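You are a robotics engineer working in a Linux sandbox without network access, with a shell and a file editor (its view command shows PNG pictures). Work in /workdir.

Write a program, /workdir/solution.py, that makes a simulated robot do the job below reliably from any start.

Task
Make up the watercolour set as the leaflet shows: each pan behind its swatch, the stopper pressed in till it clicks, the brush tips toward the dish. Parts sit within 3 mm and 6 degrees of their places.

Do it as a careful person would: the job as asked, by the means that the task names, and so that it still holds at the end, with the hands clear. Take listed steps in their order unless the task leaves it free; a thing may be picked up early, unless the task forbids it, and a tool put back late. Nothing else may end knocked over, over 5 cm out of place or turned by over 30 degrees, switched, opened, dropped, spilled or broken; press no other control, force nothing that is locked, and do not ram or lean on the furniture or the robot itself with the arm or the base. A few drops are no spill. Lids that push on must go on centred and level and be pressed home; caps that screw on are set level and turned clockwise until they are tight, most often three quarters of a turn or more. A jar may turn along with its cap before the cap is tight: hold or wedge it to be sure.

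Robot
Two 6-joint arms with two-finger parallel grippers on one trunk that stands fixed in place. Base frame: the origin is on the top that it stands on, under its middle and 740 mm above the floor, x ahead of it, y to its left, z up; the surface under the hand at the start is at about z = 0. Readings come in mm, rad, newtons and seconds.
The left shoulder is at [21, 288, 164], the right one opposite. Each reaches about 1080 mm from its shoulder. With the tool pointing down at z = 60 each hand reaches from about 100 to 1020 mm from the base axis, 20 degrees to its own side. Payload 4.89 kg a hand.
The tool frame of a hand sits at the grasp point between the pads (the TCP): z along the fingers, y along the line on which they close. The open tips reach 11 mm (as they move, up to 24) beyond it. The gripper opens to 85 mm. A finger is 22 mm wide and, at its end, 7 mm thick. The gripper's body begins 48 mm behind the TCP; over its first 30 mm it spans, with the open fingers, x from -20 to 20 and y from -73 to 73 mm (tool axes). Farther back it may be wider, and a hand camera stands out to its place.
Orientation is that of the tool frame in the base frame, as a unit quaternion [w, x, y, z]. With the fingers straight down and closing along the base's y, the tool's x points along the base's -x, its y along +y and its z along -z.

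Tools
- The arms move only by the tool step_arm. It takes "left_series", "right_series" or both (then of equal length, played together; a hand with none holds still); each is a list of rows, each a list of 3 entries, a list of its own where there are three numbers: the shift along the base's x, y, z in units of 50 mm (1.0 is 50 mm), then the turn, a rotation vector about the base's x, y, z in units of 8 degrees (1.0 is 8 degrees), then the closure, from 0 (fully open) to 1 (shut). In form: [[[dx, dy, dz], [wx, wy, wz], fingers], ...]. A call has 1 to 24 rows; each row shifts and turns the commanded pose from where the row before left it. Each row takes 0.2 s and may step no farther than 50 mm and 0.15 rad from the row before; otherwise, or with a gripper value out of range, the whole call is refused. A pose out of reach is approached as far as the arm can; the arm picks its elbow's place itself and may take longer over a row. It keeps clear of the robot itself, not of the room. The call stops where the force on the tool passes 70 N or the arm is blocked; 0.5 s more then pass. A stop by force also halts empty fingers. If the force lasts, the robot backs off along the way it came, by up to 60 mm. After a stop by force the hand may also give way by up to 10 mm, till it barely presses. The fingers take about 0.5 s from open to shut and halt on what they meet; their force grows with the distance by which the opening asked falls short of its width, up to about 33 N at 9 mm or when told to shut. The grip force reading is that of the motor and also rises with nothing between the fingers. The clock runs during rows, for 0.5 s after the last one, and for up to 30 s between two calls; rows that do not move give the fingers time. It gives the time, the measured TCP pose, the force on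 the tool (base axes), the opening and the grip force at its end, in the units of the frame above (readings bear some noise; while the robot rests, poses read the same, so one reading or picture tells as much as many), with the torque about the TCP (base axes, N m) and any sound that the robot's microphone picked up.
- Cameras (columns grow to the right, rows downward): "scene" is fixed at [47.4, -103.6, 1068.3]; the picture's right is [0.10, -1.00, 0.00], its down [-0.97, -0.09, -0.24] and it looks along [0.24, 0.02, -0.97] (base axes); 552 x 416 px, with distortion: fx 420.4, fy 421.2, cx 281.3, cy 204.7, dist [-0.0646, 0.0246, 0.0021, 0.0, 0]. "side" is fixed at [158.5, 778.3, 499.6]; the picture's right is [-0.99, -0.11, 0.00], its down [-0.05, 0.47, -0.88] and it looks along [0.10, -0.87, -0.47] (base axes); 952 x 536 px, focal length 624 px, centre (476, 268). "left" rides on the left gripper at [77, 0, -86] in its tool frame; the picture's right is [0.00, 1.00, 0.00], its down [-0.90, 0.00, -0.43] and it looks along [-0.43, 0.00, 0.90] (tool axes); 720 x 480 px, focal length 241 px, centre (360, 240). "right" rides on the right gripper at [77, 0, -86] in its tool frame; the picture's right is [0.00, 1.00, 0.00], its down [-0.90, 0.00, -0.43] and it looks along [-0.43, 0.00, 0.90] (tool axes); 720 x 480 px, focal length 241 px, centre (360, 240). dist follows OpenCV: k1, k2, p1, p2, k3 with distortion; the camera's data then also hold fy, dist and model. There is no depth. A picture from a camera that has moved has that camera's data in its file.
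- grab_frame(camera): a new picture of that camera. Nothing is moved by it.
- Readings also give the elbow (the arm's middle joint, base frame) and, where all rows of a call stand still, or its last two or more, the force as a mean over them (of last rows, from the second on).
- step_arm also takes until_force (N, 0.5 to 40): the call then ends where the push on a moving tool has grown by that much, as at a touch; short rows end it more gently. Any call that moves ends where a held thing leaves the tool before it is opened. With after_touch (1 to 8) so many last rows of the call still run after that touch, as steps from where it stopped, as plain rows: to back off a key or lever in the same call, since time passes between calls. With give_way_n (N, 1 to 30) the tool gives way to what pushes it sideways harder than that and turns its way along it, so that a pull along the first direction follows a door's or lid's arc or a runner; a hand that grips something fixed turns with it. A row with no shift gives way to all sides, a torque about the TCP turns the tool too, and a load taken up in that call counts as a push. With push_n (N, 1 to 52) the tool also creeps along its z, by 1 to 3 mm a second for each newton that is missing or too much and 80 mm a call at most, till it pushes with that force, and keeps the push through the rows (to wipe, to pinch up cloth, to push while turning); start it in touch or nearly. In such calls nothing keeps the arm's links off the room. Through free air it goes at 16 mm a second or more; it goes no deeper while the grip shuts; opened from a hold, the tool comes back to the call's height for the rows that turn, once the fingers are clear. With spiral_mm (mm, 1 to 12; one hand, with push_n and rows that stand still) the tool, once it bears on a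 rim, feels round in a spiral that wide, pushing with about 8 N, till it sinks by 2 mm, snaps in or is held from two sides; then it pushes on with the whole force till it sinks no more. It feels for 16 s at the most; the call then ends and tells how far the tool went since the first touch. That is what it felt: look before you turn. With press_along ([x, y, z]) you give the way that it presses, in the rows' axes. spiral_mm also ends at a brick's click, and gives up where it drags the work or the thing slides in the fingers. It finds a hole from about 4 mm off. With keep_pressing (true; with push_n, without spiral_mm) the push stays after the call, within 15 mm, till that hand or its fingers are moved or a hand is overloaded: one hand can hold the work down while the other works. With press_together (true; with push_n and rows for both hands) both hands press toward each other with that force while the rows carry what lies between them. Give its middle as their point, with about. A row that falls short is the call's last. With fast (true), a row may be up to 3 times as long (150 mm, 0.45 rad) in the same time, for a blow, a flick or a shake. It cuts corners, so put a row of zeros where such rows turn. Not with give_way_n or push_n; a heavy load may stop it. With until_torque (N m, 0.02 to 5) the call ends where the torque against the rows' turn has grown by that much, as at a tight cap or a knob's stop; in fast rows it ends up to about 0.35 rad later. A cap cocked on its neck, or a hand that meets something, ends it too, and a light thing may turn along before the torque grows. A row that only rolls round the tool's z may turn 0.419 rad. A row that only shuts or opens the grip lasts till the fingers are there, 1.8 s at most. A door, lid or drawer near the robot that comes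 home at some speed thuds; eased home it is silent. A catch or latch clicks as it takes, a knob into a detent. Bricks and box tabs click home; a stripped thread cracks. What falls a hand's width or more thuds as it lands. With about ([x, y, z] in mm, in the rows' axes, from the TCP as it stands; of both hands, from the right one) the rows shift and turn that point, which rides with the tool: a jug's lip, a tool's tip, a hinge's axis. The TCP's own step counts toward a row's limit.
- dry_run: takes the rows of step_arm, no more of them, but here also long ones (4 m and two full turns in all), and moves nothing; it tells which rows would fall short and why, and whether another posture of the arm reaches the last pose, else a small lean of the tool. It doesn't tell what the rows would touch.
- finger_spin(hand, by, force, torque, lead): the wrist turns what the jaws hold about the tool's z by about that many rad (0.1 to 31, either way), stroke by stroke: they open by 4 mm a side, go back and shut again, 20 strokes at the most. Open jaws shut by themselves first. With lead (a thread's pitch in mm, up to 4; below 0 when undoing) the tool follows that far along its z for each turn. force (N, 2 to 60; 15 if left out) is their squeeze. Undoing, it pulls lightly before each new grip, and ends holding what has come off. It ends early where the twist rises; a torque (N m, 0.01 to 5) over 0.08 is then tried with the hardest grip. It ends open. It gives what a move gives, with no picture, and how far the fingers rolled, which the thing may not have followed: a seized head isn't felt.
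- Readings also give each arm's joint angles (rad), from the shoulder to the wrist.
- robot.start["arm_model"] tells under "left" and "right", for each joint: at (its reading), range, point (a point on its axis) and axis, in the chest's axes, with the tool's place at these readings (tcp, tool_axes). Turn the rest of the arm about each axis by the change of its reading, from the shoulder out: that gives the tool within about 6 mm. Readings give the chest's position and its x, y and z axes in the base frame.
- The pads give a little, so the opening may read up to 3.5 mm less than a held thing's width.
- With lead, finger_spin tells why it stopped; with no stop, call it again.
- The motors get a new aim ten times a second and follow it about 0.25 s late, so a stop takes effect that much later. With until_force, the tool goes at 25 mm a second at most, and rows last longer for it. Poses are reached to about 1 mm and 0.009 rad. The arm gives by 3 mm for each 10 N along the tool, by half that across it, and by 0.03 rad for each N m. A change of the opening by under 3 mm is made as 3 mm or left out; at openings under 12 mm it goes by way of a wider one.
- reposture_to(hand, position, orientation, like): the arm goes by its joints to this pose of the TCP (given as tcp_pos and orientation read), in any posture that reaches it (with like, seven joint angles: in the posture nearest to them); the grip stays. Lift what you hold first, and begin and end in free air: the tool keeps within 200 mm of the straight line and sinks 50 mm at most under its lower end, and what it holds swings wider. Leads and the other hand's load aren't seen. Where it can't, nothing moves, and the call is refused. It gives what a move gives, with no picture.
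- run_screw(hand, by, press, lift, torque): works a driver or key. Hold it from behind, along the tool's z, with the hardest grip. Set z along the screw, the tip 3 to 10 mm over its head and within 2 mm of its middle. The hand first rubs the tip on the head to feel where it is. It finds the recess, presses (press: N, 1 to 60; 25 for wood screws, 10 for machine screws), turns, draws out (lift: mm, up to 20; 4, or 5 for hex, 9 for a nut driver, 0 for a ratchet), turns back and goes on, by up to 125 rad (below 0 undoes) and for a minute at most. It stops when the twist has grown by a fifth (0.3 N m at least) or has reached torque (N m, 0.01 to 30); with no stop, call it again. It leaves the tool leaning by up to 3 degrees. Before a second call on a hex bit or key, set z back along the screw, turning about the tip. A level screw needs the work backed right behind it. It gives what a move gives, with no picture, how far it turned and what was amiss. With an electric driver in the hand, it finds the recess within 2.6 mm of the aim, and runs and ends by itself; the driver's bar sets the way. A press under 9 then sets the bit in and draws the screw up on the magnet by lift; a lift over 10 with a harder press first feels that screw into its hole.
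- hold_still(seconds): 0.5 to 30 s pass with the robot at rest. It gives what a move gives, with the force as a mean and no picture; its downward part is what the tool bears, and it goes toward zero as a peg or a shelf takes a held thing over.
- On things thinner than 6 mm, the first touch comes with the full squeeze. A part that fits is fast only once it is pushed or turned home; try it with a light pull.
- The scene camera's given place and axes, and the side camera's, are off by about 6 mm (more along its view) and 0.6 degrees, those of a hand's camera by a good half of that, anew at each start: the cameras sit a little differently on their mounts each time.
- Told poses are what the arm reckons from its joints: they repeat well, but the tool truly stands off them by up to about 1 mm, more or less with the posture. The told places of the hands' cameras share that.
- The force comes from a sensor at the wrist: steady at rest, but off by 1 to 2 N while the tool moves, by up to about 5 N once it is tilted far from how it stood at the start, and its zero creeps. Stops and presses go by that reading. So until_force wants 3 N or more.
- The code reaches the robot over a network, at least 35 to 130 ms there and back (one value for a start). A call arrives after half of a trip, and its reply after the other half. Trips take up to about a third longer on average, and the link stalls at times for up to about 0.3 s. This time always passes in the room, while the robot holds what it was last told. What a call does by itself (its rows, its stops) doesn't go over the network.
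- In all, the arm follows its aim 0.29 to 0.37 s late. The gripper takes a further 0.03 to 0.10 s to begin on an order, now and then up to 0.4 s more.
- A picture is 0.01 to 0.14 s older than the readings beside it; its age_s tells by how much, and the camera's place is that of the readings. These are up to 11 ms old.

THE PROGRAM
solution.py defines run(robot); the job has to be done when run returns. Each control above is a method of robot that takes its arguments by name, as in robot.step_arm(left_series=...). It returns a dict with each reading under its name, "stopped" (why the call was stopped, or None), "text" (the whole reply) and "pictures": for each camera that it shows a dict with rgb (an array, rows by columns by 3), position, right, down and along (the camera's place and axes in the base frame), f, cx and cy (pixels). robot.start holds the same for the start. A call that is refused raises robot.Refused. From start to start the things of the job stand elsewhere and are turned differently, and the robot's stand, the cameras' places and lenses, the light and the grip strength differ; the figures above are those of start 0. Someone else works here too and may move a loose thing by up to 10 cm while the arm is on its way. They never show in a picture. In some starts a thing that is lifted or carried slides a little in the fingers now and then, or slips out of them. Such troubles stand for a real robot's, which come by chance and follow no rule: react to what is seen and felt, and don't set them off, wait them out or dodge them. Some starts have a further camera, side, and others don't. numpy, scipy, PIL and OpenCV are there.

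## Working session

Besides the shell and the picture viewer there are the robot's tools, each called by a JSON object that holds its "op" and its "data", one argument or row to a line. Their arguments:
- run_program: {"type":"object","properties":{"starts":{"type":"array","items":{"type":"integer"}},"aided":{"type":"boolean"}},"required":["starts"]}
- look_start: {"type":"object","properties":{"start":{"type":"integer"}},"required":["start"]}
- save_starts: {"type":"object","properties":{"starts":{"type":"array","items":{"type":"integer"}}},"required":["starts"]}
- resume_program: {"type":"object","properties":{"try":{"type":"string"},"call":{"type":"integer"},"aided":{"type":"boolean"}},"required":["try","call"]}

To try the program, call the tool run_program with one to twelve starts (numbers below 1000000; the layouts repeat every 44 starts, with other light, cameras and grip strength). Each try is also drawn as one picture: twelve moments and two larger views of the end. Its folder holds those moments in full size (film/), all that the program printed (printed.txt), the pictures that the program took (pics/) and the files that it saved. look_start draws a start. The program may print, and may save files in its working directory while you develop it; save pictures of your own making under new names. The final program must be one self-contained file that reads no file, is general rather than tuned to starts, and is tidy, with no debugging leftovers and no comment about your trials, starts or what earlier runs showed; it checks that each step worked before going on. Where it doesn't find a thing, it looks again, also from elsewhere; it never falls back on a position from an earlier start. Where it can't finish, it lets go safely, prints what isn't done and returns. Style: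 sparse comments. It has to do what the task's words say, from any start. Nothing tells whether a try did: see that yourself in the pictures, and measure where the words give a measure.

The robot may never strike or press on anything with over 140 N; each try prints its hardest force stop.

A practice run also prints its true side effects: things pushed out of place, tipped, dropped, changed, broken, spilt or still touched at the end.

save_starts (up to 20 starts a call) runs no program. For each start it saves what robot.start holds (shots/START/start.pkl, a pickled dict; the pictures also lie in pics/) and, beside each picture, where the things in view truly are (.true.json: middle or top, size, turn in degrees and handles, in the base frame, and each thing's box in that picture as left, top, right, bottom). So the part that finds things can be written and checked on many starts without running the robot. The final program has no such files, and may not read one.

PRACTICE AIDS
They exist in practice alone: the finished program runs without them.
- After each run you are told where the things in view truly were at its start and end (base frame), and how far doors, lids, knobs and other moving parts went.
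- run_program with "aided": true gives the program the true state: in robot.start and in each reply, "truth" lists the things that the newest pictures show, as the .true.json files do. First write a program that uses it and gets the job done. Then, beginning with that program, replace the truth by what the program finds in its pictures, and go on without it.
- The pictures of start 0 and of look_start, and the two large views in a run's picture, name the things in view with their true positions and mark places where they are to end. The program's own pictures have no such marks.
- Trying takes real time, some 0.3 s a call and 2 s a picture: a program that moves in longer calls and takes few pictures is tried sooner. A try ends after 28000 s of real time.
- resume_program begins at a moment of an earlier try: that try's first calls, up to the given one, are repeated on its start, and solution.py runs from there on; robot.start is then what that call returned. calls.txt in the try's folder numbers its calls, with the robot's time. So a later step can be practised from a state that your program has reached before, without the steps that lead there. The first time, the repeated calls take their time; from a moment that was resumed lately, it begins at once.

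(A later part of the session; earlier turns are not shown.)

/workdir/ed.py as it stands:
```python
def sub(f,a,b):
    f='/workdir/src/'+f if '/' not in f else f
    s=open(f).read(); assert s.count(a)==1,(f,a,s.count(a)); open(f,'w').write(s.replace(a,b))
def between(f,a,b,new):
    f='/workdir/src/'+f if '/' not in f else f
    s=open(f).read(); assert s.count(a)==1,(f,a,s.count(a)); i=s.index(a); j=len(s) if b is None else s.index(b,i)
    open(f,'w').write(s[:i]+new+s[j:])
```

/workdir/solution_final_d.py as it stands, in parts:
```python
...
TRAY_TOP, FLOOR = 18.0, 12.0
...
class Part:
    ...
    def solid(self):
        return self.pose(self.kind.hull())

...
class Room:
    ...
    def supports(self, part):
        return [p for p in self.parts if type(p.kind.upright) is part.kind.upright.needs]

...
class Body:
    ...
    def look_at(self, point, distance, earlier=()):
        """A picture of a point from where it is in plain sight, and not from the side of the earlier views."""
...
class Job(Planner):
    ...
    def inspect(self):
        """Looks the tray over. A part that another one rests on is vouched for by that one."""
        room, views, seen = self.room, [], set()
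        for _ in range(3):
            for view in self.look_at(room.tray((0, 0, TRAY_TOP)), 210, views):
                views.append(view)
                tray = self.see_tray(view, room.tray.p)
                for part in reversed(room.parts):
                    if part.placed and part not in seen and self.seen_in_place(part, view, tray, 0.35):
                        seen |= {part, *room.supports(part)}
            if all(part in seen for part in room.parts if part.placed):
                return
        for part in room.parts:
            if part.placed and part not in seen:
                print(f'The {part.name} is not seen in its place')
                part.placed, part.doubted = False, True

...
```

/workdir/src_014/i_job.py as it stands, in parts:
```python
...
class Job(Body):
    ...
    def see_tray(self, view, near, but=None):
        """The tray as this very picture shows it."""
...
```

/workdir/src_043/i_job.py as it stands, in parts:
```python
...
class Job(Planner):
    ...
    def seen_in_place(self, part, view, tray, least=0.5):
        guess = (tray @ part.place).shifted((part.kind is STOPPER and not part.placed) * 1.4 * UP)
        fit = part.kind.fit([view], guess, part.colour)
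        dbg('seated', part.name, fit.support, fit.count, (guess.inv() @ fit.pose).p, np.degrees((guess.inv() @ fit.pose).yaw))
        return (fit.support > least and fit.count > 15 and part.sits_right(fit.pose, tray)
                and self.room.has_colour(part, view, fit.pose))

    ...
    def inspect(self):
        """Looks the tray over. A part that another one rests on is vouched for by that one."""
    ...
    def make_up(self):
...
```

```bash
cd /workdir && ls -d tries/* runs/* 2>/dev/null | tail -20; ls; cat ed.py; cat endsheet.py
```

```text
runs/042_start30032
runs/042_start30033
runs/042_start30034
runs/042_start30035
runs/042_start30036
runs/042_start30037
runs/042_start30038
runs/042_start30039
runs/042_start30040
runs/043_start30035
runs/043_start30041
runs/043_start30042
runs/043_start30043
runs/043_start30044
runs/043_start30045
runs/043_start30046
runs/043_start30047
runs/043_start30048
runs/043_start30049
runs/043_start43
ba0.pkl
bright.pkl
build.py
cal.pkl
col.pkl
dev.py
dryS.pkl
ed.py
endsheet.py
exp1.py
exp2.py
exp3.py
exp3b.py
explib.py
geo.py
hv.py
mont.py
o1.txt
o2.txt
off.py
old_view.py
pics
ref_survey.pkl
rp.py
runs
shots
show.py
solution.py
solution_final_a.py
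solution_final_b.py
solution_final_c.py
solution_final_d.py
src
src_014
src_015
src_017
src_018
src_020
src_021
src_023
src_025
src_031
src_033
src_035
src_039
src_040
src_043
st.py
start0
t1.py
t2.py
t3.py
t4.py
t5.py
t6.py
t7.py
t8.py
t9.py
t_ba.py
t_col.py
t_dim.py
t_leaf.py
t_mask.py
t_mast.py
tr.sh
u1.py
u10.py
u11.py
u12.py
u13.py
u14.py
u15.py
u16.py
u17.py
u18.py
u19.py
u2.py
u20.py
u21.py
u22.py
u23.py
u24.py
u25.py
u26.py
u27.py
u28.py
u29.py
u3.py
u30.py
u31.py
u32.py
u33.py
u34.py
u35.py
u36.py
u37.py
u38.py
u39.py
u4.py
u40.py
u41.py
u42.py
u43.py
u44.py
u45.py
u46.py
u47.py
u48.py
u49.py
u5.py
u50.py
u51.py
u52.py
u53.py
u54.py
u55.py
u56.py
u57.py
u58.py
u59.py
u6.py
u60.py
u61.py
u62.py
u63.py
u7.py
u8.py
u9.py
v
w1.py
w2.py
w3.py
w4.py
w5.py
w6.py
w6_src_0.0.pkl
w6_src_040_0.0.pkl
w6_src_040_1.25.pkl
w6_src_1.25.pkl
w7.py
w8.py
w9.py
x1.py
x2.py
x3.py
x4.py
x5.py
x6.py
x7.py
xdbg.py
xdrop.py
xput.py
def sub(f,a,b):
    f='/workdir/src/'+f if '/' not in f else f
    s=open(f).read(); assert s.count(a)==1,(f,a,s.count(a)); open(f,'w').write(s.replace(a,b))
def between(f,a,b,new):
    f='/workdir/src/'+f if '/' not in f else f
    s=open(f).read(); assert s.count(a)==1,(f,a,s.count(a)); i=s.index(a); j=len(s) if b is None else s.index(b,i)
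    open(f,'w').write(s[:i]+new+s[j:])
import sys,glob,json,re,numpy as np,cv2
run=sys.argv[1]
tiles=[]
for d in sorted(glob.glob(f'runs/{run}_start*'),key=lambda d:int(d.split('start')[1])):
    ps=sorted(glob.glob(d+'/pics/*_left.png')+glob.glob(d+'/pics/*_right.png'),key=lambda p:int(p.split('/')[-1].split('_')[0]))
    im=cv2.imread(ps[-1])
    t=cv2.resize(im[100:380,170:550],(380,280),interpolation=cv2.INTER_CUBIC)
    snaps=len(re.findall(r'snap',open(d+'/calls.txt').read()))
    cv2.putText(t,d.split('start')[1],(5,20),0,0.7,(0,0,255),2)
    tiles.append(t)
while len(tiles)%4: tiles.append(np.zeros_like(tiles[0]))
cv2.imwrite('v/a.png',np.vstack([np.hstack(tiles[i:i+4]) for i in range(0,len(tiles),4)]))
```

```bash
cd /workdir && python - <<'EOF'
from ed import *
between('i_job.py','    def inspect(self):','    def make_up(self):','''    def inspect(self):
        """Looks the tray over, then at what is still unseen. A part vouches for those that it rests on."""
        room, views = self.room, []
        unseen = [part for part in reversed(room.parts) if part.placed]
        for i in range(6):
            if not unseen:
                return
            point = room.tray((0, 0, TRAY_TOP)) if i < 2 else unseen[i % len(unseen)].solid().mean(0)
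            for view in self.look_at(point, 210, views[-2:]):
                views.append(view)
                tray = self.see_tray(view, room.tray.p)
                for part in unseen:
                    if part in unseen and self.seen_in_place(part, view, tray, 0.35):
                        unseen = [p for p in unseen if p is not part and p not in room.supports(part)]
        for part in unseen:
            if not any(part in room.supports(p) for p in unseen):
                print(f'The {part.name} is not seen in its place')
                part.placed, part.doubted = False, True

''')
EOF
grep -n "def hull" -A8 src/e_find.py; grep -n "needs" src/*.py; cat runs/043_start30046/printed.txt | head -20; tail -5 runs/043_start30046/calls.txt | cut -c1-200
```

```text
130:    def hull(self):
131-        x, y, z = self.size / 2
132-        return corners((-x, x), (-y, y), (0, 2 * z)) if self.period else cylinder(x, 0, 2 * z)
133-
134-    def spheres(self):
135-        x, y, z = self.size / 2
136-        if not self.period:
137-            return np.c_[cylinder(x - 3, 3, 2 * z - 3)[::4], np.full(20, 3)]
138-        points = corners(*[np.linspace(3 - h, h - 3, 2 + int(h / 10)) for h in (x, y)], (3, 2 * z - 3))
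--
155:    def hull(self):
156-        return self.frame(self.upright.hull())
157-
158-    def spheres(self):
159-        return carry(self.frame, self.upright.spheres())
160-
161-    def edges(self, view, pose, colour):
162-        hull = self.hull()
163-        top = hull[hull[:, 2] > hull[:, 2].max() - 0.01]
--
296:    def hull(self):
297-        return np.r_[cylinder(15, 0, 8), cylinder(20.7, 8, 20)]
298-
299-    def tint(self, top):
300-        return top.like(0.2, -0.17, 0.09)
301-
302-    def score(self, top):
303-        brown = self.tint(top)
304-        return top.ring(brown, 0, 19) - top.ring(brown, 23, 31), None
src/e_find.py:84:    it is likely to swing in the grip. entry: how deep it goes into its place. needs: what it rests on there.
src/e_find.py:87:    paint, needs, leeway, frame = np.zeros((1, 3)), None, ANYHOW, flat(0, 0)
src/e_find.py:290:    seen_at, res, least, needs = 20, 1.5, 0.4, Pot
src/e_find.py:312:    seen_at, res, least, needs, leeway = 9, 1.5, 0.45, Rest, ANYHOW * (1, 1, 1, 0.001, 1, 1)
src/f_room.py:81:        return [p for p in self.parts if type(p.kind.upright) is part.kind.upright.needs]
The pot is not seen in its place
The stopper is not seen in its place
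pot: the pot was not found
pot: the pot was not found
Not done: pot, stopper.
789 931.7 s dry_run
790 934.2 s step_arm
791 934.3 s grab_frame
792 934.4 s dry_run
793 938.1 s step_arm
```

```bash
cd /workdir && python - <<'EOF'
from ed import *
sub('i_job.py','''                for part in unseen:
                    if part in unseen and''','''                for part in reversed(room.parts):
                    if part in unseen and''')
sub('i_job.py','self.look_at(point, 210, views[-2:])','self.look_at(point, 210, views)')
EOF
python build.py && grep -c dbg solution.py; awk 'length>120' solution.py | wc -l; python -c "import solution" && cp solution.py solution_final_e.py && cp -r src src_044 && diff solution_final_d.py solution.py
```

```text
0
0
1884,1887c1884,1891
<         """Looks the tray over. A part that another one rests on is vouched for by that one."""
<         room, views, seen = self.room, [], set()
<         for _ in range(3):
<             for view in self.look_at(room.tray((0, 0, TRAY_TOP)), 210, views):
---
>         """Looks the tray over, then at what is still unseen. A part vouches for those that it rests on."""
>         room, views = self.room, []
>         unseen = [part for part in reversed(room.parts) if part.placed]
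>         for i in range(6):
>             if not unseen:
>                 return
>             point = room.tray((0, 0, TRAY_TOP)) if i < 2 else unseen[i % len(unseen)].solid().mean(0)
>             for view in self.look_at(point, 210, views):
1891,1896c1895,1898
<                     if part.placed and part not in seen and self.seen_in_place(part, view, tray, 0.35):
<                         seen |= {part, *room.supports(part)}
<             if all(part in seen for part in room.parts if part.placed):
<                 return
<         for part in room.parts:
<             if part.placed and part not in seen:
---
>                     if part in unseen and self.seen_in_place(part, view, tray, 0.35):
>                         unseen = [p for p in unseen if p is not part and p not in room.supports(part)]
>         for part in unseen:
>             if not any(part in room.supports(p) for p in unseen):
```

{"op": "run_program", "data": {
  "starts": [30046,30050,30051,30052,30053,30054,30055,30056,30057,30058,30059]
}}

```text
start 30046: the program ran to its end; ended at 597 s after 507 calls; force stops 0; side effects: none; picture: runs/044_start30046/film.png
truly, at the start (base frame, mm): yellow paint pan middle [304.0, 209.0, 8.0], turned -96.0 degrees; orange paint pan middle [163.0, 282.0, 8.0], turned -90.0 degrees; red paint pan middle [447.0, 239.0, 8.0], turned 122.0 degrees; pink paint pan middle [264.0, 449.0, 8.0], turned -31.0 degrees; purple paint pan middle [358.0, 227.0, 8.0], turned 46.0 degrees; blue paint pan middle [239.0, 270.0, 8.0], turned -99.0 degrees; teal paint pan middle [255.0, 376.0, 8.0], turned -87.0 degrees; green paint pan middle [353.0, 331.0, 8.0], turned -97.0 degrees; beige paint pan middle [156.0, 209.0, 8.0], turned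 -105.0 degrees; brown paint pan middle [272.0, 319.0, 8.0], turned -91.0 degrees; grey paint pan middle [100.0, 170.0, 8.0], turned -118.0 degrees; black paint pan middle [307.0, 248.0, 8.0], turned -87.0 degrees; mixing dish middle [90.0, -191.0, 9.0], turned 17.0 degrees; water pot middle [446.0, 121.0, 21.0], turned 123.0 degrees; brush rest middle [111.0, 65.0, 12.0], turned -122.0 degrees; small cane brush middle [393.0, -202.0, 24.0], turned -90.0 degrees
truly, at the end (base frame, mm): yellow paint pan middle [369.0, 159.0, 20.0], turned -90.0 degrees; orange paint pan middle [369.0, 131.0, 20.0], turned -91.0 degrees; red paint pan middle [369.0, 104.0, 20.0], turned -90.0 degrees; pink paint pan middle [369.0, 77.0, 20.0], turned -90.0 degrees; purple paint pan middle [369.0, 50.0, 20.0], turned -90.0 degrees; blue paint pan middle [369.0, 23.0, 20.0], turned -90.0 degrees; teal paint pan middle [317.0, 158.0, 20.0], turned -89.0 degrees; green paint pan middle [317.0, 131.0, 20.0], turned -89.0 degrees; beige paint pan middle [317.0, 104.0, 20.0], turned -90.0 degrees; brown paint pan middle [317.0, 77.0, 20.0], turned -90.0 degrees; grey paint pan middle [317.0, 50.0, 20.0], turned -90.0 degrees; black paint pan middle [317.0, 23.0, 20.0], turned -90.0 degrees; mixing dish middle [265.0, -37.0, 22.0], turned -14.0 degrees; water pot middle [353.0, -38.0, 33.0], turned 95.0 degrees; brush rest middle [252.0, 138.0, 24.0], turned -90.0 degrees; small cane brush middle [267.0, 86.0, 36.0], turned -90.0 degrees
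The set is made up.

start 30050: the program ran to its end; ended at 593 s after 504 calls; force stops 0; side effects: none; picture: runs/044_start30050/film.png
truly, at the start (base frame, mm): yellow paint pan middle [346.0, 178.0, 8.0], turned -89.0 degrees; orange paint pan middle [177.0, 149.0, 8.0], turned -90.0 degrees; red paint pan middle [514.0, 249.0, 8.0], turned -106.0 degrees; pink paint pan middle [347.0, 353.0, 8.0], turned 53.0 degrees; purple paint pan middle [487.0, 130.0, 8.0], turned -112.0 degrees; blue paint pan middle [180.0, 209.0, 8.0], turned -78.0 degrees; teal paint pan middle [463.0, 178.0, 8.0], turned -115.0 degrees; green paint pan middle [450.0, 228.0, 8.0], turned -125.0 degrees; beige paint pan middle [372.0, 275.0, 8.0], turned -59.0 degrees; brown paint pan middle [408.0, 374.0, 8.0], turned 103.0 degrees; grey paint pan middle [245.0, 169.0, 8.0], turned -87.0 degrees; black paint pan middle [248.0, 254.0, 8.0], turned -121.0 degrees; mixing dish middle [254.0, -318.0, 9.0], turned -81.0 degrees; water pot middle [500.0, -68.0, 21.0], turned -8.0 degrees; brush rest middle [149.0, -18.0, 12.0], turned 145.0 degrees; small cane brush middle [443.0, -252.0, 24.0], turned -90.0 degrees
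truly, at the end (base frame, mm): yellow paint pan middle [419.0, 108.0, 20.0], turned -90.0 degrees; orange paint pan middle [419.0, 81.0, 20.0], turned 90.0 degrees; red paint pan middle [419.0, 54.0, 20.0], turned -91.0 degrees; pink paint pan middle [419.0, 27.0, 20.0], turned 90.0 degrees; purple paint pan middle [419.0, 0.0, 20.0], turned 90.0 degrees; blue paint pan middle [419.0, -28.0, 20.0], turned -90.0 degrees; teal paint pan middle [367.0, 108.0, 20.0], turned -91.0 degrees; green paint pan middle [367.0, 80.0, 20.0], turned -90.0 degrees; beige paint pan middle [367.0, 54.0, 20.0], turned 90.0 degrees; brown paint pan middle [367.0, 27.0, 20.0], turned 90.0 degrees; grey paint pan middle [367.0, 0.0, 20.0], turned -90.0 degrees; black paint pan middle [367.0, -27.0, 20.0], turned 90.0 degrees; mixing dish middle [315.0, -88.0, 21.0], turned 127.0 degrees; water pot middle [403.0, -88.0, 33.0], turned -70.0 degrees; brush rest middle [302.0, 88.0, 24.0], turned -90.0 degrees; small cane brush middle [318.0, 35.0, 36.0], turned -91.0 degrees
yellow pan: the yellow pan is not where it was
The set is made up.

start 30051: the program ran to its end; ended at 603 s after 504 calls; force stops 0; side effects: none; picture: runs/044_start30051/film.png
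truly, at the start (base frame, mm): yellow paint pan middle [230.0, 113.0, 8.0], turned -93.0 degrees; orange paint pan middle [359.0, 190.0, 8.0], turned -96.0 degrees; red paint pan middle [507.0, 264.0, 8.0], turned -98.0 degrees; pink paint pan middle [257.0, 231.0, 8.0], turned -87.0 degrees; purple paint pan middle [489.0, 97.0, 8.0], turned -66.0 degrees; blue paint pan middle [158.0, 247.0, 8.0], turned 49.0 degrees; teal paint pan middle [433.0, 296.0, 8.0], turned -91.0 degrees; green paint pan middle [377.0, 278.0, 8.0], turned -179.0 degrees; beige paint pan middle [298.0, 303.0, 8.0], turned -112.0 degrees; brown paint pan middle [475.0, 198.0, 8.0], turned -65.0 degrees; grey paint pan middle [177.0, 106.0, 8.0], turned -110.0 degrees; black paint pan middle [307.0, 240.0, 8.0], turned -123.0 degrees; mixing dish middle [201.0, -212.0, 9.0], turned -109.0 degrees; water pot middle [79.0, -167.0, 21.0], turned -63.0 degrees; brush rest middle [585.0, -277.0, 12.0], turned -79.0 degrees; small cane brush middle [443.0, -252.0, 24.0], turned -90.0 degrees
truly, at the end (base frame, mm): yellow paint pan middle [419.0, 107.0, 20.0], turned -90.0 degrees; orange paint pan middle [419.0, 80.0, 20.0], turned 90.0 degrees; red paint pan middle [419.0, 53.0, 20.0], turned -90.0 degrees; pink paint pan middle [419.0, 27.0, 20.0], turned -90.0 degrees; purple paint pan middle [418.0, 0.0, 20.0], turned -90.0 degrees; blue paint pan middle [418.0, -28.0, 20.0], turned -90.0 degrees; teal paint pan middle [367.0, 108.0, 20.0], turned -90.0 degrees; green paint pan middle [367.0, 81.0, 20.0], turned -90.0 degrees; beige paint pan middle [367.0, 54.0, 20.0], turned -89.0 degrees; brown paint pan middle [367.0, 26.0, 20.0], turned -90.0 degrees; grey paint pan middle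 [366.0, 0.0, 20.0], turned -91.0 degrees; black paint pan middle [367.0, -27.0, 20.0], turned 90.0 degrees; mixing dish middle [314.0, -88.0, 21.0], turned 102.0 degrees; water pot middle [402.0, -88.0, 33.0], turned -61.0 degrees; brush rest middle [302.0, 88.0, 24.0], turned 90.0 degrees; small cane brush middle [317.0, 34.0, 36.0], turned -90.0 degrees
The set is made up.

start 30052: the program ran to its end; ended at 612 s after 500 calls; force stops 0; side effects: none; picture: runs/044_start30052/film.png
truly, at the start (base frame, mm): yellow paint pan middle [303.0, 108.0, 8.0], turned -90.0 degrees; orange paint pan middle [125.0, 102.0, 8.0], turned -122.0 degrees; red paint pan middle [378.0, 218.0, 8.0], turned -89.0 degrees; pink paint pan middle [309.0, 329.0, 8.0], turned -88.0 degrees; purple paint pan middle [343.0, 125.0, 8.0], turned -180.0 degrees; blue paint pan middle [358.0, 334.0, 8.0], turned -121.0 degrees; teal paint pan middle [243.0, 168.0, 8.0], turned -89.0 degrees; green paint pan middle [371.0, 169.0, 8.0], turned -94.0 degrees; beige paint pan middle [177.0, 176.0, 8.0], turned -57.0 degrees; brown paint pan middle [246.0, 262.0, 8.0], turned -127.0 degrees; grey paint pan middle [110.0, 35.0, 8.0], turned -86.0 degrees; black paint pan middle [226.0, 114.0, 8.0], turned -68.0 degrees; mixing dish middle [237.0, -353.0, 9.0], turned -178.0 degrees; water pot middle [250.0, -462.0, 21.0], turned 8.0 degrees; brush rest middle [260.0, -231.0, 12.0], turned -28.0 degrees; small cane brush middle [393.0, -302.0, 24.0], turned -90.0 degrees
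truly, at the end (base frame, mm): yellow paint pan middle [369.0, 58.0, 20.0], turned -90.0 degrees; orange paint pan middle [369.0, 30.0, 20.0], turned 90.0 degrees; red paint pan middle [369.0, 4.0, 20.0], turned 90.0 degrees; pink paint pan middle [370.0, -24.0, 20.0], turned -89.0 degrees; purple paint pan middle [369.0, -51.0, 20.0], turned 90.0 degrees; blue paint pan middle [369.0, -78.0, 20.0], turned 90.0 degrees; teal paint pan middle [317.0, 57.0, 20.0], turned 90.0 degrees; green paint pan middle [317.0, 30.0, 20.0], turned 90.0 degrees; beige paint pan middle [317.0, 3.0, 20.0], turned 90.0 degrees; brown paint pan middle [318.0, -23.0, 20.0], turned -90.0 degrees; grey paint pan middle [317.0, -51.0, 20.0], turned -90.0 degrees; black paint pan middle [318.0, -77.0, 20.0], turned -90.0 degrees; mixing dish middle [266.0, -138.0, 22.0], turned 148.0 degrees; water pot middle [353.0, -138.0, 33.0], turned 41.0 degrees; brush rest middle [253.0, 38.0, 24.0], turned 90.0 degrees; small cane brush middle [268.0, -15.0, 36.0], turned -90.0 degrees
The set is made up.

start 30053: the program ran to its end; ended at 709 s after 564 calls; force stops 0; side effects: none; picture: runs/044_start30053/film.png
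truly, at the start (base frame, mm): yellow paint pan middle [130.0, 183.0, 8.0], turned -52.0 degrees; orange paint pan middle [128.0, 234.0, 8.0], turned -81.0 degrees; red paint pan middle [316.0, 284.0, 8.0], turned -91.0 degrees; pink paint pan middle [247.0, 380.0, 8.0], turned -85.0 degrees; purple paint pan middle [367.0, 184.0, 8.0], turned -5.0 degrees; blue paint pan middle [197.0, 387.0, 8.0], turned -101.0 degrees; teal paint pan middle [262.0, 280.0, 8.0], turned -63.0 degrees; green paint pan middle [308.0, 183.0, 8.0], turned -118.0 degrees; beige paint pan middle [177.0, 281.0, 8.0], turned -101.0 degrees; brown paint pan middle [256.0, 337.0, 8.0], turned -88.0 degrees; grey paint pan middle [210.0, 169.0, 8.0], turned -114.0 degrees; black paint pan middle [222.0, 231.0, 8.0], turned -131.0 degrees; mixing dish middle [91.0, -235.0, 9.0], turned -93.0 degrees; water pot middle [34.0, -155.0, 21.0], turned 70.0 degrees; brush rest middle [118.0, 65.0, 12.0], turned -164.0 degrees; small cane brush middle [343.0, -252.0, 24.0], turned -90.0 degrees
truly, at the end (base frame, mm): yellow paint pan middle [319.0, 108.0, 20.0], turned 90.0 degrees; orange paint pan middle [319.0, 81.0, 20.0], turned 90.0 degrees; red paint pan middle [319.0, 54.0, 20.0], turned -90.0 degrees; pink paint pan middle [319.0, 27.0, 20.0], turned -90.0 degrees; purple paint pan middle [319.0, 0.0, 20.0], turned -90.0 degrees; blue paint pan middle [319.0, -27.0, 20.0], turned -90.0 degrees; teal paint pan middle [268.0, 108.0, 20.0], turned 90.0 degrees; green paint pan middle [267.0, 81.0, 20.0], turned -90.0 degrees; beige paint pan middle [267.0, 54.0, 20.0], turned -90.0 degrees; brown paint pan middle [267.0, 27.0, 20.0], turned -90.0 degrees; grey paint pan middle [267.0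, 0.0, 20.0], turned -90.0 degrees; black paint pan middle [267.0, -27.0, 20.0], turned 90.0 degrees; mixing dish middle [215.0, -87.0, 22.0], turned -122.0 degrees; water pot middle [303.0, -88.0, 33.0], turned 70.0 degrees; brush rest middle [203.0, 88.0, 24.0], turned -90.0 degrees; small cane brush middle [188.0, 35.0, 36.0], turned -90.0 degrees
The set is made up.

start 30054: the program ran to its end; ended at 568 s after 486 calls; force stops 0; side effects: none; picture: runs/044_start30054/film.png
truly, at the start (base frame, mm): yellow paint pan middle [367.0, 169.0, 8.0], turned 144.0 degrees; orange paint pan middle [225.0, 261.0, 8.0], turned -84.0 degrees; red paint pan middle [454.0, 290.0, 8.0], turned -61.0 degrees; pink paint pan middle [359.0, 359.0, 8.0], turned 35.0 degrees; purple paint pan middle [447.0, 183.0, 8.0], turned -80.0 degrees; blue paint pan middle [275.0, 330.0, 8.0], turned -134.0 degrees; teal paint pan middle [388.0, 285.0, 8.0], turned -86.0 degrees; green paint pan middle [433.0, 236.0, 8.0], turned -97.0 degrees; beige paint pan middle [210.0, 166.0, 8.0], turned -129.0 degrees; brown paint pan middle [516.0, 353.0, 8.0], turned -112.0 degrees; grey paint pan middle [294.0, 210.0, 8.0], turned -64.0 degrees; black paint pan middle [324.0, 264.0, 8.0], turned -154.0 degrees; mixing dish middle [205.0, -269.0, 9.0], turned -87.0 degrees; water pot middle [187.0, -21.0, 21.0], turned -104.0 degrees; brush rest middle [160.0, -102.0, 12.0], turned -80.0 degrees; small cane brush middle [443.0, -252.0, 24.0], turned -90.0 degrees
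truly, at the end (base frame, mm): yellow paint pan middle [419.0, 108.0, 20.0], turned -90.0 degrees; orange paint pan middle [419.0, 81.0, 20.0], turned 90.0 degrees; red paint pan middle [419.0, 54.0, 20.0], turned 90.0 degrees; pink paint pan middle [419.0, 27.0, 20.0], turned -90.0 degrees; purple paint pan middle [419.0, 0.0, 20.0], turned -90.0 degrees; blue paint pan middle [419.0, -27.0, 20.0], turned -90.0 degrees; teal paint pan middle [367.0, 108.0, 20.0], turned 90.0 degrees; green paint pan middle [367.0, 81.0, 20.0], turned 90.0 degrees; beige paint pan middle [367.0, 54.0, 20.0], turned -90.0 degrees; brown paint pan middle [367.0, 27.0, 20.0], turned -90.0 degrees; grey paint pan middle [367.0, 0.0, 20.0], turned -90.0 degrees; black paint pan middle [367.0, -27.0, 20.0], turned 90.0 degrees; mixing dish middle [315.0, -88.0, 21.0], turned 90.0 degrees; water pot middle [404.0, -88.0, 33.0], turned -106.0 degrees; brush rest middle [302.0, 88.0, 24.0], turned 90.0 degrees; small cane brush middle [318.0, 35.0, 36.0], turned -90.0 degrees
The set is made up.

start 30055: the program ran to its end; ended at 658 s after 522 calls; force stops 0; side effects: none; picture: runs/044_start30055/film.png
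truly, at the start (base frame, mm): yellow paint pan middle [486.0, 102.0, 8.0], turned -130.0 degrees; orange paint pan middle [292.0, 230.0, 8.0], turned -77.0 degrees; red paint pan middle [359.0, 184.0, 8.0], turned -129.0 degrees; pink paint pan middle [242.0, 229.0, 8.0], turned -98.0 degrees; purple paint pan middle [461.0, 170.0, 8.0], turned -113.0 degrees; blue paint pan middle [274.0, 341.0, 8.0], turned -105.0 degrees; teal paint pan middle [359.0, 300.0, 8.0], turned 22.0 degrees; green paint pan middle [415.0, 268.0, 8.0], turned -73.0 degrees; beige paint pan middle [172.0, 181.0, 8.0], turned -72.0 degrees; brown paint pan middle [471.0, 309.0, 8.0], turned -68.0 degrees; grey paint pan middle [232.0, 87.0, 8.0], turned -92.0 degrees; black paint pan middle [283.0, 155.0, 8.0], turned -88.0 degrees; mixing dish middle [217.0, -323.0, 9.0], turned -107.0 degrees; water pot middle [219.0, -217.0, 21.0], turned 131.0 degrees; brush rest middle [350.0, -367.0, 12.0], turned 90.0 degrees; small cane brush middle [443.0, -252.0, 24.0], turned -90.0 degrees
truly, at the end (base frame, mm): yellow paint pan middle [419.0, 108.0, 20.0], turned -90.0 degrees; orange paint pan middle [419.0, 81.0, 20.0], turned 89.0 degrees; red paint pan middle [419.0, 54.0, 20.0], turned -90.0 degrees; pink paint pan middle [420.0, 27.0, 20.0], turned -90.0 degrees; purple paint pan middle [419.0, 0.0, 20.0], turned 90.0 degrees; blue paint pan middle [419.0, -27.0, 20.0], turned 90.0 degrees; teal paint pan middle [367.0, 108.0, 20.0], turned 89.0 degrees; green paint pan middle [367.0, 81.0, 20.0], turned 91.0 degrees; beige paint pan middle [367.0, 54.0, 20.0], turned 91.0 degrees; brown paint pan middle [367.0, 27.0, 20.0], turned -90.0 degrees; grey paint pan middle [367.0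, 0.0, 20.0], turned -90.0 degrees; black paint pan middle [367.0, -27.0, 20.0], turned -90.0 degrees; mixing dish middle [315.0, -88.0, 21.0], turned 135.0 degrees; water pot middle [404.0, -87.0, 33.0], turned 37.0 degrees; brush rest middle [303.0, 88.0, 24.0], turned -90.0 degrees; small cane brush middle [318.0, 35.0, 36.0], turned -90.0 degrees
dish: stopped in row 12 (left hand): the held thing left the tool; the commanded pose is now the measured one
The set is made up.

start 30056: the program ran to its end; ended at 580 s after 499 calls; force stops 0; side effects: none; picture: runs/044_start30056/film.png
truly, at the start (base frame, mm): yellow paint pan middle [352.0, 158.0, 8.0], turned -101.0 degrees; orange paint pan middle [185.0, 212.0, 8.0], turned -107.0 degrees; red paint pan middle [454.0, 285.0, 8.0], turned -108.0 degrees; pink paint pan middle [302.0, 238.0, 8.0], turned -112.0 degrees; purple paint pan middle [430.0, 190.0, 8.0], turned -91.0 degrees; blue paint pan middle [327.0, 371.0, 8.0], turned -59.0 degrees; teal paint pan middle [384.0, 289.0, 8.0], turned -90.0 degrees; green paint pan middle [487.0, 237.0, 8.0], turned -109.0 degrees; beige paint pan middle [233.0, 310.0, 8.0], turned -120.0 degrees; brown paint pan middle [393.0, 382.0, 8.0], turned -61.0 degrees; grey paint pan middle [274.0, 193.0, 8.0], turned -78.0 degrees; black paint pan middle [367.0, 219.0, 8.0], turned -104.0 degrees; mixing dish middle [210.0, -251.0, 9.0], turned -54.0 degrees; brush rest middle [487.0, -128.0, 12.0], turned 25.0 degrees; small cane brush middle [443.0, -252.0, 24.0], turned -90.0 degrees; brush rest middle [337.0, -393.0, 12.0], turned 81.0 degrees
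truly, at the end (base frame, mm): yellow paint pan middle [419.0, 108.0, 20.0], turned -90.0 degrees; orange paint pan middle [419.0, 81.0, 20.0], turned 90.0 degrees; red paint pan middle [419.0, 54.0, 20.0], turned -90.0 degrees; pink paint pan middle [419.0, 27.0, 20.0], turned -90.0 degrees; purple paint pan middle [419.0, 0.0, 20.0], turned -90.0 degrees; blue paint pan middle [419.0, -27.0, 20.0], turned -90.0 degrees; teal paint pan middle [367.0, 108.0, 20.0], turned -90.0 degrees; green paint pan middle [367.0, 81.0, 20.0], turned -90.0 degrees; beige paint pan middle [367.0, 54.0, 20.0], turned -90.0 degrees; brown paint pan middle [367.0, 27.0, 20.0], turned -89.0 degrees; grey paint pan middle [367.0, 0.0, 20.0], turned -90.0 degrees; black paint pan middle [367.0, -27.0, 20.0], turned 90.0 degrees; mixing dish middle [315.0, -88.0, 21.0], turned 158.0 degrees; water pot middle [404.0, -88.0, 33.0], turned 157.0 degrees; brush rest middle [302.0, 88.0, 24.0], turned -90.0 degrees; small cane brush middle [288.0, 35.0, 36.0], turned -90.0 degrees
The set is made up.

start 30057: the program ran to its end; ended at 697 s after 548 calls; force stops 0; side effects: none; picture: runs/044_start30057/film.png
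truly, at the start (base frame, mm): yellow paint pan middle [294.0, 214.0, 8.0], turned -80.0 degrees; orange paint pan middle [108.0, 161.0, 8.0], turned -77.0 degrees; red paint pan middle [429.0, 299.0, 8.0], turned -93.0 degrees; pink paint pan middle [320.0, 381.0, 8.0], turned -7.0 degrees; purple paint pan middle [250.0, 278.0, 8.0], turned -57.0 degrees; blue paint pan middle [124.0, 325.0, 8.0], turned -82.0 degrees; teal paint pan middle [313.0, 333.0, 8.0], turned -69.0 degrees; green paint pan middle [418.0, 217.0, 8.0], turned -103.0 degrees; beige paint pan middle [215.0, 358.0, 8.0], turned -73.0 degrees; brown paint pan middle [445.0, 400.0, 8.0], turned -101.0 degrees; grey paint pan middle [347.0, 218.0, 8.0], turned -133.0 degrees; black paint pan middle [199.0, 289.0, 8.0], turned -94.0 degrees; mixing dish middle [176.0, -235.0, 9.0], turned 140.0 degrees; water pot middle [257.0, -366.0, 21.0], turned 145.0 degrees; brush rest middle [323.0, -156.0, 12.0], turned -73.0 degrees; small cane brush middle [393.0, -202.0, 24.0], turned -90.0 degrees
truly, at the end (base frame, mm): yellow paint pan middle [369.0, 158.0, 20.0], turned -90.0 degrees; orange paint pan middle [370.0, 130.0, 20.0], turned 90.0 degrees; red paint pan middle [369.0, 104.0, 20.0], turned -90.0 degrees; pink paint pan middle [369.0, 77.0, 20.0], turned -89.0 degrees; purple paint pan middle [369.0, 50.0, 20.0], turned -91.0 degrees; blue paint pan middle [369.0, 23.0, 20.0], turned 90.0 degrees; teal paint pan middle [317.0, 158.0, 20.0], turned 90.0 degrees; green paint pan middle [317.0, 131.0, 20.0], turned -90.0 degrees; beige paint pan middle [318.0, 104.0, 20.0], turned -91.0 degrees; brown paint pan middle [318.0, 77.0, 20.0], turned -90.0 degrees; grey paint pan middle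 [317.0, 50.0, 20.0], turned 89.0 degrees; black paint pan middle [317.0, 23.0, 20.0], turned -90.0 degrees; mixing dish middle [265.0, -38.0, 21.0], turned 170.0 degrees; water pot middle [354.0, -38.0, 33.0], turned 148.0 degrees; brush rest middle [252.0, 76.0, 24.0], turned 90.0 degrees; small cane brush middle [268.0, 85.0, 36.0], turned -90.0 degrees
yellow pan: the yellow pan is not where it was
blue pan: the fingers did not get down to the blue pan: right hand out of reach, approached as far as the arm can
The set is made up.

start 30058: the program ran to its end; ended at 732 s after 607 calls; force stops 0; side effects: none; picture: runs/044_start30058/film.png
truly, at the start (base frame, mm): yellow paint pan middle [352.0, 222.0, 8.0], turned -95.0 degrees; orange paint pan middle [286.0, 286.0, 8.0], turned -142.0 degrees; red paint pan middle [476.0, 326.0, 8.0], turned -99.0 degrees; pink paint pan middle [330.0, 434.0, 8.0], turned -58.0 degrees; purple paint pan middle [464.0, 229.0, 8.0], turned 108.0 degrees; blue paint pan middle [176.0, 395.0, 8.0], turned -73.0 degrees; teal paint pan middle [409.0, 332.0, 8.0], turned -83.0 degrees; green paint pan middle [351.0, 331.0, 8.0], turned -109.0 degrees; beige paint pan middle [189.0, 343.0, 8.0], turned -60.0 degrees; brown paint pan middle [444.0, 395.0, 8.0], turned -64.0 degrees; grey paint pan middle [218.0, 169.0, 8.0], turned -66.0 degrees; black paint pan middle [303.0, 213.0, 8.0], turned -99.0 degrees; mixing dish middle [348.0, -146.0, 9.0], turned -59.0 degrees; water pot middle [196.0, 49.0, 21.0], turned 75.0 degrees; brush rest middle [112.0, -236.0, 12.0], turned 111.0 degrees; small cane brush middle [443.0, -202.0, 24.0], turned -90.0 degrees
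truly, at the end (base frame, mm): yellow paint pan middle [418.0, 158.0, 20.0], turned -90.0 degrees; orange paint pan middle [418.0, 131.0, 20.0], turned -90.0 degrees; red paint pan middle [418.0, 104.0, 20.0], turned -91.0 degrees; pink paint pan middle [419.0, 77.0, 20.0], turned -90.0 degrees; purple paint pan middle [419.0, 50.0, 20.0], turned 90.0 degrees; blue paint pan middle [419.0, 23.0, 20.0], turned 91.0 degrees; teal paint pan middle [366.0, 158.0, 20.0], turned -91.0 degrees; green paint pan middle [367.0, 131.0, 20.0], turned -90.0 degrees; beige paint pan middle [366.0, 104.0, 20.0], turned -91.0 degrees; brown paint pan middle [366.0, 77.0, 20.0], turned -90.0 degrees; grey paint pan middle [367.0, 50.0, 20.0], turned -90.0 degrees; black paint pan middle [366.0, 23.0, 20.0], turned -90.0 degrees; mixing dish middle [315.0, -37.0, 22.0], turned 152.0 degrees; water pot middle [402.0, -38.0, 33.0], turned 75.0 degrees; brush rest middle [301.0, 138.0, 24.0], turned 90.0 degrees; small cane brush middle [317.0, 85.0, 36.0], turned -90.0 degrees
blue pan: the fingers did not get down to the blue pan: left hand out of reach, approached as far as the arm can
The set is made up.

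start 30059: the program ran to its end; ended at 600 s after 501 calls; force stops 0; side effects: none; picture: runs/044_start30059/film.png
truly, at the start (base frame, mm): yellow paint pan middle [339.0, 185.0, 8.0], turned -86.0 degrees; orange paint pan middle [208.0, 96.0, 8.0], turned -117.0 degrees; red paint pan middle [491.0, 280.0, 8.0], turned 66.0 degrees; pink paint pan middle [467.0, 225.0, 8.0], turned -81.0 degrees; purple paint pan middle [499.0, 166.0, 8.0], turned -65.0 degrees; blue paint pan middle [234.0, 245.0, 8.0], turned -67.0 degrees; teal paint pan middle [379.0, 283.0, 8.0], turned -114.0 degrees; green paint pan middle [403.0, 215.0, 8.0], turned 46.0 degrees; beige paint pan middle [296.0, 253.0, 8.0], turned -98.0 degrees; brown paint pan middle [318.0, 323.0, 8.0], turned -35.0 degrees; grey paint pan middle [267.0, 166.0, 8.0], turned -132.0 degrees; black paint pan middle [353.0, 231.0, 8.0], turned -97.0 degrees; mixing dish middle [175.0, -215.0, 9.0], turned 121.0 degrees; water pot middle [367.0, -215.0, 21.0], turned 155.0 degrees; brush rest middle [475.0, -54.0, 12.0], turned -2.0 degrees; small cane brush middle [443.0, -252.0, 24.0], turned -90.0 degrees
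truly, at the end (base frame, mm): yellow paint pan middle [418.0, 108.0, 20.0], turned 90.0 degrees; orange paint pan middle [418.0, 81.0, 20.0], turned 90.0 degrees; red paint pan middle [418.0, 54.0, 20.0], turned 91.0 degrees; pink paint pan middle [418.0, 27.0, 20.0], turned -91.0 degrees; purple paint pan middle [419.0, 0.0, 20.0], turned -90.0 degrees; blue paint pan middle [418.0, -27.0, 20.0], turned -90.0 degrees; teal paint pan middle [367.0, 108.0, 20.0], turned -90.0 degrees; green paint pan middle [366.0, 81.0, 20.0], turned 90.0 degrees; beige paint pan middle [366.0, 54.0, 20.0], turned -90.0 degrees; brown paint pan middle [366.0, 27.0, 20.0], turned -90.0 degrees; grey paint pan middle [367.0, 0.0, 20.0], turned 90.0 degrees; black paint pan middle [367.0, -27.0, 20.0], turned -89.0 degrees; mixing dish middle [314.0, -88.0, 21.0], turned -28.0 degrees; water pot middle [403.0, -87.0, 33.0], turned 96.0 degrees; brush rest middle [301.0, 26.0, 24.0], turned 90.0 degrees; small cane brush middle [317.0, 35.0, 36.0], turned -90.0 degrees
The set is made up.
```

```bash
cd /workdir && python endsheet.py 044 && cat runs/044_start30055/printed.txt
```

```text
dish: stopped in row 12 (left hand): the held thing left the tool; the commanded pose is now the measured one
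The set is made up.
```

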